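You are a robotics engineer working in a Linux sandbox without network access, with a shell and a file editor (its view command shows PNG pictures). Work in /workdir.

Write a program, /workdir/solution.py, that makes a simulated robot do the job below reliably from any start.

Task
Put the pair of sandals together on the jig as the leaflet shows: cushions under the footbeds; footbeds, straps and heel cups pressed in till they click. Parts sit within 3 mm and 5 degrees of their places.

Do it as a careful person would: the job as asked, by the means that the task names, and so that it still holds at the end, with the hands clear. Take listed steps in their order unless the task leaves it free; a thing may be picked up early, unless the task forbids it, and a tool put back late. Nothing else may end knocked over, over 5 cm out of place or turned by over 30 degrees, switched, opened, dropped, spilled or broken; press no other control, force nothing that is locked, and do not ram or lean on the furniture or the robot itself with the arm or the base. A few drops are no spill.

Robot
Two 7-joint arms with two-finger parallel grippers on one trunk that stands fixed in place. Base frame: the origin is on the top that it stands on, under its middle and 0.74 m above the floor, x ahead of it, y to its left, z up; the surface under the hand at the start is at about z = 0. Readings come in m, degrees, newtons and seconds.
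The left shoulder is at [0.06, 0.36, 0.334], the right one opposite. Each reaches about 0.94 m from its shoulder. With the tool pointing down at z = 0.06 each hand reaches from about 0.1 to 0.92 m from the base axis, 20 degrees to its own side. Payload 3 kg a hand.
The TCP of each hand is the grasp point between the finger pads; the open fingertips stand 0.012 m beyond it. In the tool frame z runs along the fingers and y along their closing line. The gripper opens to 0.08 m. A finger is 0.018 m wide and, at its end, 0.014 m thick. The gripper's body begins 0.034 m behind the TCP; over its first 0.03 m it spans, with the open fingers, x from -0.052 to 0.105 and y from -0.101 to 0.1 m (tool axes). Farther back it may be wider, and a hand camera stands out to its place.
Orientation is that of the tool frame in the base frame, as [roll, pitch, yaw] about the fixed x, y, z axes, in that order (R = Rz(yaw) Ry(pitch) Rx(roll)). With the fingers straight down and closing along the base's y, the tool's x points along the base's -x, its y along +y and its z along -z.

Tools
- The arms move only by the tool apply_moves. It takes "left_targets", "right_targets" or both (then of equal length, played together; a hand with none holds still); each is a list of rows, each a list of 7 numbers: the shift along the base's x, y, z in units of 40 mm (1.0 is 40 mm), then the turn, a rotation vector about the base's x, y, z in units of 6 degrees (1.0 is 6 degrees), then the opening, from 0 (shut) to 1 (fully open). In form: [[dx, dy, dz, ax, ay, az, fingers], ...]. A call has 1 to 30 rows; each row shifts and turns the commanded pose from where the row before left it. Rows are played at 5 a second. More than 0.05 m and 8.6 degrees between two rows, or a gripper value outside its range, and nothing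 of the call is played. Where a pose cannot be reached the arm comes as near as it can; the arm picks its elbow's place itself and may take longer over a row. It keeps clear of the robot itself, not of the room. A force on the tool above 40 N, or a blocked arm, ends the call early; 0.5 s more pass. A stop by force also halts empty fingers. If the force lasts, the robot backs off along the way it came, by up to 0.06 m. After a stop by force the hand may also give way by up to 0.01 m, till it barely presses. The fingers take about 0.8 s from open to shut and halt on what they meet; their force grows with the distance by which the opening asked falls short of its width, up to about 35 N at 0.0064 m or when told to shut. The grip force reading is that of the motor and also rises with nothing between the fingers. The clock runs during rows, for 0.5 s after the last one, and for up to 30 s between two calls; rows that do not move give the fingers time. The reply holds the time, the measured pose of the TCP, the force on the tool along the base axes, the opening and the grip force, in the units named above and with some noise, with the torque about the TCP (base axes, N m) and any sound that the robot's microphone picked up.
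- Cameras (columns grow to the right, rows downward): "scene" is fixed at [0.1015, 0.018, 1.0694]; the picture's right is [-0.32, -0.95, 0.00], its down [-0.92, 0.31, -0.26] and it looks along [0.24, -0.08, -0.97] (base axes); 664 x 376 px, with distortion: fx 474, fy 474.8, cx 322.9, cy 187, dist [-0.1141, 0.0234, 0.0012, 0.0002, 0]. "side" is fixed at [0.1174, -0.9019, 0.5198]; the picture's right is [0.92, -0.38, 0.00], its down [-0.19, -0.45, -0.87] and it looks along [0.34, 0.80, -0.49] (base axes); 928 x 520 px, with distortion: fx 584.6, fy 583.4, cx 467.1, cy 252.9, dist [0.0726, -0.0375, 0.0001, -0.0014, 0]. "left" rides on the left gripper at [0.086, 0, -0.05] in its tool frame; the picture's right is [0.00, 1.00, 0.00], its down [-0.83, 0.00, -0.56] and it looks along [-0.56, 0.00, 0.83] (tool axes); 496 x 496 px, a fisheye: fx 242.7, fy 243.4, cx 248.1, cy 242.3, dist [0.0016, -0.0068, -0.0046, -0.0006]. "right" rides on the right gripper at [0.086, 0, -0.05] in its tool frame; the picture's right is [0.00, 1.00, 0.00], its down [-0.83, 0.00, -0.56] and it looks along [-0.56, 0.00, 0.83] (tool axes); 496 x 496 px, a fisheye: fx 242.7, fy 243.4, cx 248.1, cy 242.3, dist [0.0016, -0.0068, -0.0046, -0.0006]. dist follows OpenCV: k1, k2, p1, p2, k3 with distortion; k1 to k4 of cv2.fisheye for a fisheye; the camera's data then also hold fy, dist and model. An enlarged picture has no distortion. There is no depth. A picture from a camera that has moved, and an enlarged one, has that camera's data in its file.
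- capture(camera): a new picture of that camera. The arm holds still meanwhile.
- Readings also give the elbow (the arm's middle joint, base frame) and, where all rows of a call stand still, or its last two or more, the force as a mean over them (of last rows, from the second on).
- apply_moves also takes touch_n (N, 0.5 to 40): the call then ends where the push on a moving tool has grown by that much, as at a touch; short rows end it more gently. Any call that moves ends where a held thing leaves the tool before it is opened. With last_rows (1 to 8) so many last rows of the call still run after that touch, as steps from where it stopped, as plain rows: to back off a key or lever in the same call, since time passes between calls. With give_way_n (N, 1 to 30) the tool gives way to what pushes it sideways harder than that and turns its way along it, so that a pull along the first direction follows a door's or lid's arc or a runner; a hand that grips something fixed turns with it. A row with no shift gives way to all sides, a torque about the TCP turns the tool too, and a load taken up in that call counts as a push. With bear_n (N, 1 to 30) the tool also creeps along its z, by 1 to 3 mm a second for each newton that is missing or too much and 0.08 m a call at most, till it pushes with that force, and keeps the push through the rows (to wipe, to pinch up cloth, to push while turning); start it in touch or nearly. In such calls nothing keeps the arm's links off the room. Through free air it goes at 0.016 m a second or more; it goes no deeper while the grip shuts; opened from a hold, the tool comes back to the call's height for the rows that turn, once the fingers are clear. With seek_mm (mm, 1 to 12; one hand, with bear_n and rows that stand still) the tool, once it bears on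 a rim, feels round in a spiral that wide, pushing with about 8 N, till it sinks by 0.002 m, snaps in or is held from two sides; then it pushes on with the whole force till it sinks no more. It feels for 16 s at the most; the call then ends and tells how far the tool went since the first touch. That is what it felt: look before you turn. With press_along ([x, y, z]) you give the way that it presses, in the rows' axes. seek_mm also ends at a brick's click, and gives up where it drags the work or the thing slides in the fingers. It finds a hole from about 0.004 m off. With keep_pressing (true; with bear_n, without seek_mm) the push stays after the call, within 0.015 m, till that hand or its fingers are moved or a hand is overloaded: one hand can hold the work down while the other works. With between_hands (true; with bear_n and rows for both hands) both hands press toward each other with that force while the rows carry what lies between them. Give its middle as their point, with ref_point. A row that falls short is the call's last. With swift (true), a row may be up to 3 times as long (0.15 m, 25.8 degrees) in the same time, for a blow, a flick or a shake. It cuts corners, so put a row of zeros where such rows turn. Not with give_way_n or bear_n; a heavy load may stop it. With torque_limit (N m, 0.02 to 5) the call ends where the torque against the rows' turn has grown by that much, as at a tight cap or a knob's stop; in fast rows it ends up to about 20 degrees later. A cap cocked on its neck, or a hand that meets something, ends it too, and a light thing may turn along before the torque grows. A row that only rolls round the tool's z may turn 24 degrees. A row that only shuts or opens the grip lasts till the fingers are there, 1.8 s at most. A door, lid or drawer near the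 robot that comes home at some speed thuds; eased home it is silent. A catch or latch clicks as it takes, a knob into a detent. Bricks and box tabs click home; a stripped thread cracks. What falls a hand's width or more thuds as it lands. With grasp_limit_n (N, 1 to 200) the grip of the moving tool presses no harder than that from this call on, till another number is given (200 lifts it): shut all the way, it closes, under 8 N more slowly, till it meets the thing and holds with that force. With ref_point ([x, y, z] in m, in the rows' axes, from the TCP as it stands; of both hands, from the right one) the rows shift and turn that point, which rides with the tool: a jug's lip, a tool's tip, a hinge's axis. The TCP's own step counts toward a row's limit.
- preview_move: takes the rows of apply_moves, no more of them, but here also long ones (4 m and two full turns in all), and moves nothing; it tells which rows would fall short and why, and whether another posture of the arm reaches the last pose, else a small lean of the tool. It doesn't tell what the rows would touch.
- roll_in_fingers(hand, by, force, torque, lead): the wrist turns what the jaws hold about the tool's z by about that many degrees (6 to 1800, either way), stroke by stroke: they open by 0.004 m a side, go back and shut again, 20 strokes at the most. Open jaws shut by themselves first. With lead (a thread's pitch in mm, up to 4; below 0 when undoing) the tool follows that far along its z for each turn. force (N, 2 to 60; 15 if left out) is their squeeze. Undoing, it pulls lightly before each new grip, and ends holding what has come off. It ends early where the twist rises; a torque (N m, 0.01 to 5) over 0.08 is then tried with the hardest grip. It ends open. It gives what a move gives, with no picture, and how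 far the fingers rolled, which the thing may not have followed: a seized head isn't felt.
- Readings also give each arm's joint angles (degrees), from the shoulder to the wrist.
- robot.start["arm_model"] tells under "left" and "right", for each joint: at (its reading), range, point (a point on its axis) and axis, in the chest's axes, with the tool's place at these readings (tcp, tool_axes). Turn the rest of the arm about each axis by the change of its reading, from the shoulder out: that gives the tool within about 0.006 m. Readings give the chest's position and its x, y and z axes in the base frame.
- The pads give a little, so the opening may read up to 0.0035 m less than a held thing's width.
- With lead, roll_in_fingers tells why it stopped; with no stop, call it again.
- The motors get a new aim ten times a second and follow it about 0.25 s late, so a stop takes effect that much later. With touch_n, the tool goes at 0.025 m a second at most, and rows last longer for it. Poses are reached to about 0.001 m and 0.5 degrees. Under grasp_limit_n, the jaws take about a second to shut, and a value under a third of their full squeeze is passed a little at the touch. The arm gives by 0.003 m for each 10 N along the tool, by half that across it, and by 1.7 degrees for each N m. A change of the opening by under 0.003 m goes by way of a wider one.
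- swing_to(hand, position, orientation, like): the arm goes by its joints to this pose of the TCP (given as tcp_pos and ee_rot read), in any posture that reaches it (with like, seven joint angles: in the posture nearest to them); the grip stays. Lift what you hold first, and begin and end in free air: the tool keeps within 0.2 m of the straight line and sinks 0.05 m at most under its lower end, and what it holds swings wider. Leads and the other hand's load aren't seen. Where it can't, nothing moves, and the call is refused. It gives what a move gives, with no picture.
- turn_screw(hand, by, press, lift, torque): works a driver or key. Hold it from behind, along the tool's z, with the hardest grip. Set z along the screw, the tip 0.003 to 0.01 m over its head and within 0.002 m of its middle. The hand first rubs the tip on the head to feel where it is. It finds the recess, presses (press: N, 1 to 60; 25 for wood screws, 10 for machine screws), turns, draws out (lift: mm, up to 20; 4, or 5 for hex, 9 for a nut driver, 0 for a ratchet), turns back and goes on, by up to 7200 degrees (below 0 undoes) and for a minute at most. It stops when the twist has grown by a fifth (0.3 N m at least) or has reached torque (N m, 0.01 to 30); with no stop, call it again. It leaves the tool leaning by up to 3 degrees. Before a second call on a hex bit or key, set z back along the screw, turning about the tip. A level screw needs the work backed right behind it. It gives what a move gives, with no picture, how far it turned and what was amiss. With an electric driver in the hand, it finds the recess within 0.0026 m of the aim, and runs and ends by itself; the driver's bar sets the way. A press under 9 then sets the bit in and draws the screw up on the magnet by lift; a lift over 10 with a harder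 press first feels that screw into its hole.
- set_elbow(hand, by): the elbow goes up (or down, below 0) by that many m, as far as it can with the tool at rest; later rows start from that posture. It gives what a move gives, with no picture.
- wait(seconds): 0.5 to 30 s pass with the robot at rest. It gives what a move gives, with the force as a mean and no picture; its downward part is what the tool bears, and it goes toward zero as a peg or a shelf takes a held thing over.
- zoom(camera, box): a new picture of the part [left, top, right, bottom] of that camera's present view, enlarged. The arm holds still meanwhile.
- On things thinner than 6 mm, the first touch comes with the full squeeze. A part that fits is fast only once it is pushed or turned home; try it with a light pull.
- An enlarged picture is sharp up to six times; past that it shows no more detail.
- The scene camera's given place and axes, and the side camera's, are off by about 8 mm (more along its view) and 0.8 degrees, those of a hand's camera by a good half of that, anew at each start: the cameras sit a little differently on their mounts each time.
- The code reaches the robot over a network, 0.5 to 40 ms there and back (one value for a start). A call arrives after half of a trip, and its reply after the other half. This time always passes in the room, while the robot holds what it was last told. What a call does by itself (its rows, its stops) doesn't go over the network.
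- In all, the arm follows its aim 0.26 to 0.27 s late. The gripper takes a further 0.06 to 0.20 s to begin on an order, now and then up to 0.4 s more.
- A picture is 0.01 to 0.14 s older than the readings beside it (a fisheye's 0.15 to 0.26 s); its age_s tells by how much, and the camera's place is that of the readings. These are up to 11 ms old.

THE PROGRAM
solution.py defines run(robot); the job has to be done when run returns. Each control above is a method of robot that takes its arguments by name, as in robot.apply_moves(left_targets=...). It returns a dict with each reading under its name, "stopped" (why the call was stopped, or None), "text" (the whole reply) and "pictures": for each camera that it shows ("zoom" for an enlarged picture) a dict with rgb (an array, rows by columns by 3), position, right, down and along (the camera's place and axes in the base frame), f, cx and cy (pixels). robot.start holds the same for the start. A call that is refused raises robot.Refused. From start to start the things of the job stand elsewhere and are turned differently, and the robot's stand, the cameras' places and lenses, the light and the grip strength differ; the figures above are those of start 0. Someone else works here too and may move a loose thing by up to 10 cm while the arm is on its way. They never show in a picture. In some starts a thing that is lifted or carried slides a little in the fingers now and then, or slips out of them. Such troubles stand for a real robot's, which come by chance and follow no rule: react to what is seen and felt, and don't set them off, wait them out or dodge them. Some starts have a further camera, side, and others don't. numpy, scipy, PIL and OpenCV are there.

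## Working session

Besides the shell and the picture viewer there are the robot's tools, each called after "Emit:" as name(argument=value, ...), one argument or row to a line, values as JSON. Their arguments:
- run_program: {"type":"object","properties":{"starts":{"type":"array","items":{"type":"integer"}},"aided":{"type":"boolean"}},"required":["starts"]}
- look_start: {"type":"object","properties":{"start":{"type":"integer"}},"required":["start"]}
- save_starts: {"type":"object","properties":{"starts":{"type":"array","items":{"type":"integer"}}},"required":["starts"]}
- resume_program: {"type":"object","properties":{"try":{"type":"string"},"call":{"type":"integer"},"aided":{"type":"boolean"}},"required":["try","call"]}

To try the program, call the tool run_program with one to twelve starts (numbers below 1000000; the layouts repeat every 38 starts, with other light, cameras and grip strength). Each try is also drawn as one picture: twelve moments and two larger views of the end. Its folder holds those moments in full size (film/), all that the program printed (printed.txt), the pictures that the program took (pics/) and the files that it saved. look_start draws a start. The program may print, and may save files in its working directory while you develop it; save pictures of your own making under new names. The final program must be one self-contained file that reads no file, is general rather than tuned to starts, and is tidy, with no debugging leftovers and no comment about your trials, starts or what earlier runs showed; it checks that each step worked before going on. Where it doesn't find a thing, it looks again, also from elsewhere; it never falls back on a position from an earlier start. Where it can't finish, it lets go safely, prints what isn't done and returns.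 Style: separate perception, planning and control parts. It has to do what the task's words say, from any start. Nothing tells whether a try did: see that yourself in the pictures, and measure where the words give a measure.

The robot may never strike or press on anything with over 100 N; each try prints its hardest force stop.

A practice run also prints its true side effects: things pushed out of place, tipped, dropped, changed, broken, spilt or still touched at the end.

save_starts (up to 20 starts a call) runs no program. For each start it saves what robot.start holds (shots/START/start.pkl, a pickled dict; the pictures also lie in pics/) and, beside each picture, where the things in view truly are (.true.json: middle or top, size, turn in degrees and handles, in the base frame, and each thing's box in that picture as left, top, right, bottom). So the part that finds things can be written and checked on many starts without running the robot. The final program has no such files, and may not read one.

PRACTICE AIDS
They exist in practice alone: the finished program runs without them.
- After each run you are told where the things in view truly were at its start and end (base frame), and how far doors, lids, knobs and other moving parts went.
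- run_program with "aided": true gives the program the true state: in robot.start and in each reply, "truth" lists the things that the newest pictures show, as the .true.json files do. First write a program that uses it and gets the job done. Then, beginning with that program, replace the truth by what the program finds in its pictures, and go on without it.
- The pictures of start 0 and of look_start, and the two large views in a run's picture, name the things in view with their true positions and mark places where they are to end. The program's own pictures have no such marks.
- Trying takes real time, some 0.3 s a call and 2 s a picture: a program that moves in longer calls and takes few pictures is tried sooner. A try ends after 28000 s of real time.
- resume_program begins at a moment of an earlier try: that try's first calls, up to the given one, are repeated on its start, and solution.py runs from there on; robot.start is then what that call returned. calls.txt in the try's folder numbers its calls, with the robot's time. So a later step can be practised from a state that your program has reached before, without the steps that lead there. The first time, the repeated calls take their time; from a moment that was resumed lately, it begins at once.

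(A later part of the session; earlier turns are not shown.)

Emit:
run_program(
  starts=[27,9,19,29,30,5,12,8],
  aided=true,
)

```text
start 27: the program ran to its end; ended at 1878 s after 1325 calls; force stops 0; side effects: none; picture: runs/027_start27/film.png
truly, at the start (base frame, m): sandal jig middle [0.335, 0.01, 0.016], turned -90.0 degrees; left sandal sole middle [0.322, 0.189, 0.014], turned 2.0 degrees; heel cushion middle [0.167, 0.13, 0.005], turned 159.0 degrees; ball cushion middle [0.493, 0.377, 0.005], turned -152.0 degrees; right sandal sole middle [0.336, -0.167, 0.014], turned -4.0 degrees; heel cushion middle [0.398, -0.348, 0.005], turned 101.0 degrees; ball cushion middle [0.191, -0.18, 0.005], turned -24.0 degrees; left footbed middle [0.325, 0.282, 0.004], turned 0.0 degrees; toe strap middle [0.474, 0.264, 0.022], turned -65.0 degrees; instep strap middle [0.569, 0.308, 0.028], turned -43.0 degrees; ankle strap middle [0.457, 0.172, 0.032], turned 19.0 degrees; heel cup middle [0.354, 0.378, 0.026], turned 19.0 degrees; right footbed middle [0.334, -0.264, 0.004], turned -1.0 degrees; toe strap middle [0.489, -0.314, 0.022], turned 0.0 degrees; instep strap middle [0.124, -0.235, 0.008], turned 64.0 degrees; ankle strap middle [0.497, -0.128, 0.032], turned -15.0 degrees
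truly, at the end (base frame, m): sandal jig middle [0.335, 0.01, 0.016], turned -90.0 degrees; left sandal sole middle [0.345, 0.066, 0.035], turned 0.0 degrees; heel cushion middle [0.287, 0.065, 0.036], turned 172.0 degrees; ball cushion middle [0.384, 0.066, 0.036], turned -44.0 degrees; right sandal sole middle [0.344, -0.046, 0.035], turned 0.0 degrees; heel cushion middle [0.287, -0.045, 0.036], turned 151.0 degrees; ball cushion middle [0.384, -0.046, 0.036], turned 69.0 degrees; left footbed middle [0.345, 0.066, 0.045], turned 0.0 degrees; toe strap middle [0.387, 0.066, 0.052], turned 0.0 degrees; instep strap middle [0.735, 0.506, 0.028], turned -6.0 degrees; ankle strap middle [0.457, 0.172, 0.032], turned 19.0 degrees; heel cup middle [0.354, 0.378, 0.026], turned 19.0 degrees; right footbed middle [0.345, -0.046, 0.045], turned 0.0 degrees; toe strap middle [0.386, -0.046, 0.052], turned 180.0 degrees; instep strap middle [0.124, -0.233, 0.008], turned -112.0 degrees; ankle strap middle [0.497, -0.128, 0.032], turned -15.0 degrees
left sole: the left sole slipped out of the fingers
heel cushion: the heel cushion slipped out of the fingers
ball cushion: the ball cushion slipped out of the fingers
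heel cushion: the heel cushion slipped out of the fingers
ball cushion: the ball cushion slipped out of the fingers
right footbed: the right footbed slipped out of the fingers
toe strap: the toe strap slipped out of the fingers
instep strap: the instep strap slipped out of the fingers
instep strap: the instep strap isn't between the fingers as it should be
instep strap: the instep strap isn't between the fingers as it should be
instep strap: the instep strap isn't between the fingers as it should be
instep strap: the instep strap isn't between the fingers as it should be
instep strap: the instep strap isn't between the fingers as it should be
instep strap: the instep strap isn't between the fingers as it should be
instep strap: the instep strap isn't between the fingers as it should be
instep strap: the instep strap isn't between the fingers as it should be
instep strap: the instep strap isn't between the fingers as it should be
instep strap: the instep strap isn't between the fingers as it should be
instep strap: the instep strap isn't between the fingers as it should be
instep strap: the instep strap isn't between the fingers as it should be
instep strap: the instep strap isn't between the fingers as it should be
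Giving up: the instep strap couldn't be put in
Not put in: instep strap of the left sandal, instep strap of the right sandal, ankle strap of the left sandal, ankle strap of the right sandal, heel cup of the left sandal, heel cup of the right sandal

start 9: the program ran to its end; ended at 1993 s after 1424 calls; force stops 1, the hardest at 40 N; side effects: none; picture: runs/027_start9/film.png
truly, at the start (base frame, m): sandal jig middle [0.335, -0.29, 0.016], turned -90.0 degrees; left sandal sole middle [0.325, -0.112, 0.014], turned 0.0 degrees; heel cushion middle [0.435, 0.129, 0.005], turned -171.0 degrees; ball cushion middle [0.408, 0.054, 0.005], turned 56.0 degrees; right sandal sole middle [0.32, -0.464, 0.014], turned 4.0 degrees; heel cushion middle [0.156, -0.479, 0.005], turned -59.0 degrees; ball cushion middle [0.137, -0.684, 0.005], turned -149.0 degrees; left footbed middle [0.35, -0.021, 0.004], turned 0.0 degrees; toe strap middle [0.523, 0.025, 0.022], turned -49.0 degrees; instep strap middle [0.475, -0.1, 0.028], turned 130.0 degrees; ankle strap middle [0.482, -0.178, 0.032], turned -7.0 degrees; heel cup middle [0.321, 0.081, 0.026], turned 161.0 degrees; right footbed middle [0.353, -0.618, 0.004], turned 77.0 degrees; toe strap middle [0.499, -0.523, 0.022], turned -98.0 degrees; instep strap middle [0.597, -0.523, 0.028], turned 45.0 degrees; ankle strap middle [0.493, -0.301, 0.032], turned 12.0 degrees
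truly, at the end (base frame, m): sandal jig middle [0.335, -0.29, 0.016], turned -90.0 degrees; left sandal sole middle [0.342, -0.235, 0.035], turned -1.0 degrees; heel cushion middle [0.284, -0.234, 0.036], turned 39.0 degrees; ball cushion middle [0.382, -0.235, 0.036], turned -65.0 degrees; right sandal sole middle [0.343, -0.345, 0.035], turned 0.0 degrees; heel cushion middle [0.285, -0.345, 0.036], turned 2.0 degrees; ball cushion middle [0.383, -0.346, 0.036], turned -32.0 degrees; left footbed middle [0.343, -0.235, 0.045], turned -1.0 degrees; toe strap middle [0.384, -0.235, 0.052], turned -1.0 degrees; instep strap middle [0.342, -0.235, 0.058], turned 179.0 degrees; ankle strap middle [0.302, -0.235, 0.062], turned 0.0 degrees; heel cup middle [0.265, -0.234, 0.056], turned -1.0 degrees; right footbed middle [0.344, -0.345, 0.045], turned 0.0 degrees; toe strap middle [0.385, -0.345, 0.052], turned 180.0 degrees; instep strap middle [0.343, -0.345, 0.058], turned 180.0 degrees; ankle strap middle [0.303, -0.345, 0.062], turned 0.0 degrees
left sole: the left sole slipped out of the fingers
left sole: as it sits in the fingers it can't be put in
right sole: the right sole slipped out of the fingers
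heel cushion: the heel cushion slipped out of the fingers
heel cushion: the heel cushion isn't where it was
ball cushion: the ball cushion slipped out of the fingers
left footbed: the left footbed slipped out of the fingers
right footbed: the right footbed slipped out of the fingers
toe strap: there is no room for the hand
toe strap: the toe strap slipped out of the fingers
instep strap: the instep strap slipped out of the fingers
instep strap: the instep strap slipped out of the fingers
instep strap: there is no room for the hand
ankle strap: there is no room for the hand
heel cup: the heel cup slipped out of the fingers
heel cup: a swing ended early (stopped (right hand): the force on the tool passed its limit at 40 N (the readings are from after the stop); the commanded pose is now the measured one)
heel cup: a swing ended early (stopped (right hand): the arm was blocked (hand on something outside); the commanded pose is now the measured one)
heel cup: the heel cup slipped out of the fingers
Giving up: no heel cup was found that a hand can take
Not put in: heel cup of the right sandal

start 19: the program ran to its end; ended at 668 s after 864 calls; force stops 0; side effects: none; picture: runs/027_start19/film.png
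truly, at the start (base frame, m): sandal jig middle [0.335, -0.39, 0.016], turned -90.0 degrees; left sandal sole middle [0.325, -0.212, 0.014], turned 0.0 degrees; heel cushion middle [0.169, 0.01, 0.005], turned -173.0 degrees; ball cushion middle [0.413, -0.014, 0.005], turned 8.0 degrees; right sandal sole middle [0.346, -0.568, 0.014], turned 2.0 degrees; heel cushion middle [0.49, -0.558, 0.005], turned 180.0 degrees; ball cushion middle [0.185, -0.615, 0.005], turned -75.0 degrees; left footbed middle [0.338, -0.092, 0.004], turned 6.0 degrees; toe strap middle [0.07, -0.123, 0.022], turned 23.0 degrees; instep strap middle [0.473, -0.204, 0.028], turned 118.0 degrees; ankle strap middle [0.496, -0.333, 0.032], turned 0.0 degrees; heel cup middle [0.624, -0.086, 0.026], turned -87.0 degrees; right footbed middle [0.135, -0.722, 0.004], turned 29.0 degrees; toe strap middle [0.477, -0.733, 0.022], turned -177.0 degrees; instep strap middle [0.645, -0.655, 0.028], turned 9.0 degrees; ankle strap middle [0.487, -0.442, 0.032], turned 11.0 degrees
truly, at the end (base frame, m): sandal jig middle [0.335, -0.39, 0.016], turned -90.0 degrees; left sandal sole middle [0.343, -0.335, 0.035], turned 0.0 degrees; ball cushion middle [0.382, -0.336, 0.036], turned -128.0 degrees; right sandal sole middle [0.343, -0.447, 0.035], turned 0.0 degrees; heel cushion middle [0.286, -0.447, 0.036], turned -61.0 degrees; ball cushion middle [0.384, -0.447, 0.036], turned -47.0 degrees; left footbed middle [0.343, -0.335, 0.045], turned -1.0 degrees; toe strap middle [0.07, -0.123, 0.022], turned 23.0 degrees; instep strap middle [0.473, -0.204, 0.028], turned 118.0 degrees; ankle strap middle [0.496, -0.333, 0.032], turned 0.0 degrees; heel cup middle [0.624, -0.086, 0.026], turned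 -87.0 degrees; right footbed middle [0.344, -0.447, 0.045], turned 0.0 degrees; toe strap middle [0.385, -0.335, 0.052], turned 180.0 degrees; instep strap middle [0.645, -0.655, 0.028], turned 9.0 degrees; ankle strap middle [0.487, -0.442, 0.032], turned 11.0 degrees; heel cup middle [0.551, -0.673, 0.026], turned -26.0 degrees
heel cushion: as it sits in the fingers it can't be put in
heel cushion: the heel cushion slipped out of the fingers
ball cushion: the ball cushion slipped out of the fingers
toe strap: there is no way to a pose
toe strap: there is no way to a pose
toe strap: there is no way to a pose
toe strap: the toe strap slipped out of the fingers
toe strap: there is no way to a pose
toe strap: there is no way to a pose
toe strap: there is no way to a pose
toe strap: there is no way to a pose
toe strap: there is no way to a pose
toe strap: there is no way to a pose
toe strap: there is no way to a pose
toe strap: there is no way to a pose
toe strap: there is no way to a pose
toe strap: there is no way to a pose
toe strap: there is no way to a pose
toe strap: there is no way to a pose
toe strap: there is no way to a pose
toe strap: there is no way to a pose
Giving up: the toe strap couldn't be put in
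Not put in: toe strap of the right sandal, instep strap of the left sandal, instep strap of the right sandal, ankle strap of the left sandal, ankle strap of the right sandal, heel cup of the left sandal, heel cup of the right sandal

start 29: the program ran to its end; ended at 1073 s after 1040 calls; force stops 0; side effects: none; picture: runs/027_start29/film.png
truly, at the start (base frame, m): sandal jig middle [0.335, -0.04, 0.016], turned -90.0 degrees; left sandal sole middle [0.357, 0.134, 0.014], turned -2.0 degrees; heel cushion middle [0.212, 0.123, 0.005], turned 123.0 degrees; ball cushion middle [0.458, 0.293, 0.005], turned -20.0 degrees; right sandal sole middle [0.324, -0.21, 0.014], turned -1.0 degrees; heel cushion middle [0.247, -0.427, 0.005], turned -12.0 degrees; ball cushion middle [0.309, -0.387, 0.005], turned 13.0 degrees; left footbed middle [0.294, 0.239, 0.004], turned -3.0 degrees; toe strap middle [0.5, 0.15, 0.022], turned -12.0 degrees; instep strap middle [0.637, 0.208, 0.028], turned 157.0 degrees; ankle strap middle [0.497, 0.037, 0.032], turned 12.0 degrees; heel cup middle [0.538, 0.314, 0.026], turned -76.0 degrees; right footbed middle [0.316, -0.301, 0.004], turned 2.0 degrees; toe strap middle [0.437, -0.444, 0.022], turned -76.0 degrees; instep strap middle [0.582, -0.325, 0.028], turned 95.0 degrees; ankle strap middle [0.486, -0.075, 0.032], turned -1.0 degrees
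truly, at the end (base frame, m): sandal jig middle [0.335, -0.04, 0.016], turned -90.0 degrees; left sandal sole middle [0.343, 0.015, 0.035], turned 0.0 degrees; heel cushion middle [0.284, 0.015, 0.036], turned -117.0 degrees; ball cushion middle [0.383, 0.015, 0.036], turned -129.0 degrees; right sandal sole middle [0.344, -0.096, 0.035], turned 0.0 degrees; heel cushion middle [0.286, -0.095, 0.036], turned -93.0 degrees; ball cushion middle [0.384, -0.096, 0.036], turned -122.0 degrees; left footbed middle [0.343, 0.015, 0.045], turned 0.0 degrees; toe strap middle [0.385, 0.015, 0.052], turned 180.0 degrees; instep strap middle [0.637, 0.208, 0.028], turned 157.0 degrees; ankle strap middle [0.497, 0.037, 0.032], turned 12.0 degrees; heel cup middle [0.538, 0.314, 0.026], turned -76.0 degrees; right footbed middle [0.345, -0.096, 0.045], turned 0.0 degrees; toe strap middle [0.386, -0.096, 0.052], turned -180.0 degrees; instep strap middle [0.192, 0.208, 0.008], turned -150.0 degrees; ankle strap middle [0.486, -0.075, 0.032], turned -1.0 degrees
left sole: the left sole slipped out of the fingers
ball cushion: the ball cushion slipped out of the fingers
heel cushion: the heel cushion slipped out of the fingers
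right footbed: the right footbed slipped out of the fingers
toe strap: the toe strap slipped out of the fingers
toe strap: the hand met something on its way down
instep strap: the instep strap slipped out of the fingers
instep strap: there is no way to a pose
instep strap: there is no way to a pose
instep strap: there is no way to a pose
instep strap: there is no way to a pose
instep strap: there is no way to a pose
instep strap: there is no way to a pose
instep strap: there is no way to a pose
instep strap: there is no way to a pose
instep strap: there is no way to a pose
instep strap: there is no way to a pose
instep strap: there is no way to a pose
instep strap: there is no way to a pose
instep strap: there is no way to a pose
Giving up: the instep strap couldn't be put in
Not put in: instep strap of the left sandal, instep strap of the right sandal, ankle strap of the left sandal, ankle strap of the right sandal, heel cup of the left sandal, heel cup of the right sandal

start 30: the program ran to its end; ended at 868 s after 641 calls; force stops 0; side effects: none; picture: runs/027_start30/film.png
truly, at the start (base frame, m): sandal jig middle [0.285, -0.04, 0.016], turned -90.0 degrees; left sandal sole middle [0.264, 0.133, 0.014], turned -2.0 degrees; heel cushion middle [0.115, 0.015, 0.005], turned 75.0 degrees; ball cushion middle [0.472, 0.21, 0.005], turned -156.0 degrees; right sandal sole middle [0.273, -0.223, 0.014], turned -179.0 degrees; heel cushion middle [0.175, -0.365, 0.005], turned -60.0 degrees; ball cushion middle [0.067, -0.203, 0.005], turned -5.0 degrees; left footbed middle [0.275, 0.242, 0.004], turned 2.0 degrees; toe strap middle [0.509, 0.294, 0.022], turned 165.0 degrees; instep strap middle [0.432, 0.124, 0.028], turned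 2.0 degrees; ankle strap middle [0.457, 0.045, 0.032], turned -7.0 degrees; heel cup middle [0.392, 0.346, 0.026], turned -29.0 degrees; right footbed middle [0.321, -0.315, 0.004], turned 179.0 degrees; toe strap middle [0.535, -0.381, 0.022], turned 100.0 degrees; instep strap middle [0.421, -0.228, 0.028], turned -49.0 degrees; ankle strap middle [0.444, -0.127, 0.032], turned -16.0 degrees
truly, at the end (base frame, m): sandal jig middle [0.285, -0.04, 0.016], turned -90.0 degrees; left sandal sole middle [0.292, 0.016, 0.035], turned 0.0 degrees; heel cushion middle [0.115, 0.015, 0.005], turned 75.0 degrees; ball cushion middle [0.472, 0.21, 0.005], turned -156.0 degrees; right sandal sole middle [0.293, -0.096, 0.035], turned 0.0 degrees; heel cushion middle [0.175, -0.365, 0.005], turned -60.0 degrees; ball cushion middle [0.067, -0.203, 0.005], turned -5.0 degrees; left footbed middle [0.275, 0.242, 0.004], turned 2.0 degrees; toe strap middle [0.509, 0.294, 0.022], turned 165.0 degrees; instep strap middle [0.432, 0.124, 0.028], turned 2.0 degrees; ankle strap middle [0.457, 0.045, 0.032], turned -7.0 degrees; heel cup middle [0.392, 0.346, 0.026], turned -29.0 degrees; right footbed middle [0.321, -0.315, 0.004], turned 179.0 degrees; toe strap middle [0.535, -0.381, 0.022], turned 100.0 degrees; instep strap middle [0.421, -0.228, 0.028], turned -49.0 degrees; ankle strap middle [0.444, -0.127, 0.032], turned -16.0 degrees
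left sole: the left sole isn't where it was
left sole: the left sole slipped out of the fingers
heel cushion: there is no way to a pose
heel cushion: the arm falls short of a pose
heel cushion: there is no way to a pose
heel cushion: there is no way to a pose
heel cushion: there is no way to a pose
heel cushion: the arm falls short of a pose
heel cushion: there is no way to a pose
heel cushion: there is no way to a pose
heel cushion: there is no way to a pose
heel cushion: there is no way to a pose
heel cushion: there is no way to a pose
heel cushion: there is no way to a pose
heel cushion: there is no way to a pose
heel cushion: there is no way to a pose
Giving up: the heel cushion couldn't be put in
Not put in: heel cushion of the left sandal, ball cushion of the left sandal, heel cushion of the right sandal, ball cushion of the right sandal, left footbed of the left sandal, right footbed of the right sandal, toe strap of the left sandal, toe strap of the right sandal, instep strap of the left sandal, instep strap of the right sandal, ankle strap of the left sandal, ankle strap of the right sandal, heel cup of the left sandal, heel cup of the right sandal

start 5: the program ran to its end; ended at 1632 s after 1150 calls; force stops 0; side effects: none; picture: runs/027_start5/film.png
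truly, at the start (base frame, m): sandal jig middle [0.335, -0.49, 0.016], turned -90.0 degrees; left sandal sole middle [0.271, -0.318, 0.014], turned -3.0 degrees; heel cushion middle [0.2, -0.23, 0.005], turned -15.0 degrees; ball cushion middle [0.466, -0.114, 0.005], turned 155.0 degrees; right sandal sole middle [0.078, -0.539, 0.014], turned -7.0 degrees; heel cushion middle [0.047, -0.764, 0.005], turned -123.0 degrees; ball cushion middle [0.192, -0.746, 0.005], turned 92.0 degrees; left footbed middle [0.343, -0.214, 0.004], turned -2.0 degrees; toe strap middle [0.533, -0.269, 0.022], turned 18.0 degrees; instep strap middle [0.466, -0.311, 0.028], turned -73.0 degrees; ankle strap middle [0.486, -0.455, 0.032], turned -12.0 degrees; heel cup middle [0.554, -0.177, 0.026], turned 134.0 degrees; right footbed middle [0.323, -0.804, 0.004], turned 9.0 degrees; toe strap middle [0.469, -0.805, 0.022], turned 170.0 degrees; instep strap middle [0.61, -0.827, 0.028], turned 20.0 degrees; ankle strap middle [0.48, -0.657, 0.032], turned 13.0 degrees
truly, at the end (base frame, m): sandal jig middle [0.335, -0.49, 0.016], turned -90.0 degrees; left sandal sole middle [0.343, -0.434, 0.035], turned 0.0 degrees; heel cushion middle [0.286, -0.434, 0.036], turned -23.0 degrees; ball cushion middle [0.384, -0.434, 0.036], turned -22.0 degrees; right sandal sole middle [0.343, -0.545, 0.035], turned 0.0 degrees; heel cushion middle [0.285, -0.544, 0.036], turned -66.0 degrees; ball cushion middle [0.384, -0.545, 0.036], turned 122.0 degrees; left footbed middle [0.344, -0.434, 0.045], turned 0.0 degrees; toe strap middle [0.385, -0.434, 0.052], turned 0.0 degrees; instep strap middle [0.343, -0.434, 0.058], turned 0.0 degrees; ankle strap middle [0.486, -0.455, 0.032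], turned -12.0 degrees; heel cup middle [0.554, -0.177, 0.026], turned 134.0 degrees; right footbed middle [0.344, -0.545, 0.045], turned -1.0 degrees; toe strap middle [0.385, -0.546, 0.052], turned -1.0 degrees; instep strap middle [0.61, -0.827, 0.028], turned 20.0 degrees; ankle strap middle [0.48, -0.657, 0.032], turned 13.0 degrees
left sole: the left sole slipped out of the fingers
right sole: there is no way to a pose
right sole: there is no way to a pose
right sole: the right sole slipped out of the fingers
heel cushion: the heel cushion slipped out of the fingers
ball cushion: the ball cushion slipped out of the fingers
ball cushion: there is no room for the hand
heel cushion: the heel cushion slipped out of the fingers
right footbed: the right footbed slipped out of the fingers
toe strap: the toe strap slipped out of the fingers
toe strap: the toe strap slipped out of the fingers
toe strap: the hand met something on its way down
instep strap: the instep strap slipped out of the fingers
Giving up: no instep strap was found that a hand can take
Not put in: instep strap of the right sandal, ankle strap of the left sandal, ankle strap of the right sandal, heel cup of the left sandal, heel cup of the right sandal

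start 12: the program ran to its end; ended at 719 s after 543 calls; force stops 0; side effects: none; picture: runs/027_start12/film.png
truly, at the start (base frame, m): sandal jig middle [0.335, 0.01, 0.016], turned -90.0 degrees; left sandal sole middle [0.315, 0.182, 0.014], turned 0.0 degrees; heel cushion middle [0.16, 0.256, 0.005], turned -21.0 degrees; ball cushion middle [0.084, 0.221, 0.005], turned 36.0 degrees; right sandal sole middle [0.328, -0.165, 0.014], turned 2.0 degrees; heel cushion middle [0.299, -0.376, 0.005], turned -70.0 degrees; ball cushion middle [0.471, -0.359, 0.005], turned 163.0 degrees; left footbed middle [0.326, 0.287, 0.004], turned 1.0 degrees; toe strap middle [0.488, 0.401, 0.022], turned -37.0 degrees; instep strap middle [0.379, 0.364, 0.028], turned 178.0 degrees; ankle strap middle [0.505, 0.133, 0.032], turned 10.0 degrees; heel cup middle [0.507, 0.294, 0.026], turned 73.0 degrees; right footbed middle [0.314, -0.287, 0.004], turned 10.0 degrees; toe strap middle [0.602, -0.27, 0.022], turned -60.0 degrees; instep strap middle [0.492, -0.153, 0.028], turned 87.0 degrees; ankle strap middle [0.494, -0.049, 0.032], turned -6.0 degrees
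truly, at the end (base frame, m): sandal jig middle [0.335, 0.01, 0.016], turned -90.0 degrees; left sandal sole middle [0.343, 0.065, 0.035], turned 0.0 degrees; heel cushion middle [0.285, 0.065, 0.036], turned 82.0 degrees; ball cushion middle [0.382, -0.046, 0.036], turned 51.0 degrees; right sandal sole middle [0.342, -0.046, 0.035], turned 0.0 degrees; heel cushion middle [0.284, -0.045, 0.036], turned -161.0 degrees; ball cushion middle [0.383, 0.064, 0.036], turned -122.0 degrees; left footbed middle [0.314, 0.169, 0.004], turned 2.0 degrees; toe strap middle [0.488, 0.401, 0.022], turned -37.0 degrees; instep strap middle [0.379, 0.364, 0.028], turned 178.0 degrees; ankle strap middle [0.505, 0.133, 0.032], turned 10.0 degrees; heel cup middle [0.507, 0.294, 0.026], turned 73.0 degrees; right footbed middle [0.314, -0.287, 0.004], turned 10.0 degrees; toe strap middle [0.602, -0.27, 0.022], turned -60.0 degrees; instep strap middle [0.492, -0.153, 0.028], turned 87.0 degrees; ankle strap middle [0.494, -0.049, 0.032], turned -6.0 degrees
left sole: the left sole slipped out of the fingers
right sole: the right sole slipped out of the fingers
heel cushion: the heel cushion slipped out of the fingers
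ball cushion: the arm falls short of a pose
ball cushion: there is no way to a pose
ball cushion: the arm falls short of a pose
left footbed: the left footbed slipped out of the fingers
Giving up: no left footbed was found that a hand can take
Not put in: left footbed of the left sandal, right footbed of the right sandal, toe strap of the left sandal, toe strap of the right sandal, instep strap of the left sandal, instep strap of the right sandal, ankle strap of the left sandal, ankle strap of the right sandal, heel cup of the left sandal, heel cup of the right sandal

start 8: the program ran to its end; ended at 779 s after 668 calls; force stops 0; side effects: none; picture: runs/027_start8/film.png
truly, at the start (base frame, m): sandal jig middle [0.335, 0.01, 0.016], turned -90.0 degrees; left sandal sole middle [0.349, 0.189, 0.014], turned -1.0 degrees; heel cushion middle [0.645, 0.277, 0.005], turned 52.0 degrees; ball cushion middle [0.358, 0.363, 0.005], turned -87.0 degrees; right sandal sole middle [0.325, -0.168, 0.014], turned 0.0 degrees; heel cushion middle [0.157, -0.288, 0.005], turned -5.0 degrees; ball cushion middle [0.237, -0.305, 0.005], turned 93.0 degrees; left footbed middle [0.326, 0.282, 0.004], turned 0.0 degrees; toe strap middle [0.543, 0.28, 0.022], turned 71.0 degrees; instep strap middle [0.496, -0.115, 0.028], turned 152.0 degrees; ankle strap middle [0.504, 0.133, 0.032], turned -19.0 degrees; heel cup middle [0.462, 0.352, 0.026], turned -22.0 degrees; right footbed middle [0.36, -0.261, 0.004], turned 0.0 degrees; toe strap middle [0.611, -0.322, 0.022], turned -168.0 degrees; instep strap middle [0.415, -0.332, 0.028], turned -75.0 degrees; ankle strap middle [0.51, -0.03, 0.032], turned 9.0 degrees
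truly, at the end (base frame, m): sandal jig middle [0.335, 0.01, 0.016], turned -90.0 degrees; left sandal sole middle [0.343, 0.065, 0.035], turned 0.0 degrees; heel cushion middle [0.284, 0.065, 0.036], turned -128.0 degrees; ball cushion middle [0.383, 0.064, 0.036], turned 33.0 degrees; right sandal sole middle [0.342, -0.046, 0.035], turned 0.0 degrees; heel cushion middle [0.157, -0.288, 0.005], turned -5.0 degrees; ball cushion middle [0.237, -0.305, 0.005], turned 93.0 degrees; left footbed middle [0.326, 0.282, 0.004], turned 0.0 degrees; toe strap middle [0.473, 0.293, 0.022], turned 71.0 degrees; instep strap middle [0.496, -0.115, 0.028], turned 152.0 degrees; ankle strap middle [0.504, 0.133, 0.032], turned -19.0 degrees; heel cup middle [0.462, 0.352, 0.026], turned -22.0 degrees; right footbed middle [0.36, -0.261, 0.004], turned 0.0 degrees; toe strap middle [0.611, -0.322, 0.022], turned -168.0 degrees; instep strap middle [0.415, -0.332, 0.028], turned -75.0 degrees; ankle strap middle [0.51, -0.03, 0.032], turned 9.0 degrees
left sole: the left sole slipped out of the fingers
right sole: the right sole slipped out of the fingers
heel cushion: the toe strap slipped out of the fingers
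heel cushion: there is no way to a pose
heel cushion: there is no way to a pose
heel cushion: there is no way to a pose
heel cushion: there is no way to a pose
heel cushion: the arm falls short of a pose
heel cushion: there is no way to a pose
heel cushion: there is no way to a pose
heel cushion: the arm falls short of a pose
heel cushion: there is no way to a pose
heel cushion: there is no way to a pose
heel cushion: there is no way to a pose
heel cushion: there is no way to a pose
heel cushion: there is no way to a pose
heel cushion: there is no way to a pose
Giving up: the heel cushion couldn't be put in
Not put in: heel cushion of the right sandal, ball cushion of the right sandal, left footbed of the left sandal, right footbed of the right sandal, toe strap of the left sandal, toe strap of the right sandal, instep strap of the left sandal, instep strap of the right sandal, ankle strap of the left sandal, ankle strap of the right sandal, heel cup of the left sandal, heel cup of the right sandal
```

```bash
cd /workdir; ls; ls dev dev/src; wc -l dev/src/*; ls runs | tail -12
```

```text
__pycache__
dev
pics
runs
shots
solution.py
start0
dev:
ba.py
build.sh
cal0.pkl
cal18.pkl
collect.py
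data.py
drops.py
ed.py
exp1.py
exp2.py
geo.py
hooks.py
jit.py
jit2.py
kin0.py
lib0.py
load.py
mont.py
outl.pkl
outl.py
plotlay.py
refit.py
resid.py
rp.py
sf.py
smap.py
src
src_026
t1.py
t2.py
t_plan.py
t_search.py
t_search2.py
t_stereo.py
truth.py
viewlog.py

dev/src:
00_base.py
10_parts.py
20_view.py
22_fit.py
24_search.py
26_stereo.py
40_kin.py
45_plan.py
60_control.py
70_scout.py
80_job.py
   150 dev/src/00_base.py
   405 dev/src/10_parts.py
   115 dev/src/20_view.py
    84 dev/src/22_fit.py
   132 dev/src/24_search.py
    59 dev/src/26_stereo.py
   227 dev/src/40_kin.py
   220 dev/src/45_plan.py
   208 dev/src/60_control.py
   249 dev/src/70_scout.py
   209 dev/src/80_job.py
  2058 total
026_start10
026_start12
026_start14
026_start5
027_start12
027_start19
027_start27
027_start29
027_start30
027_start5
027_start8
027_start9
```

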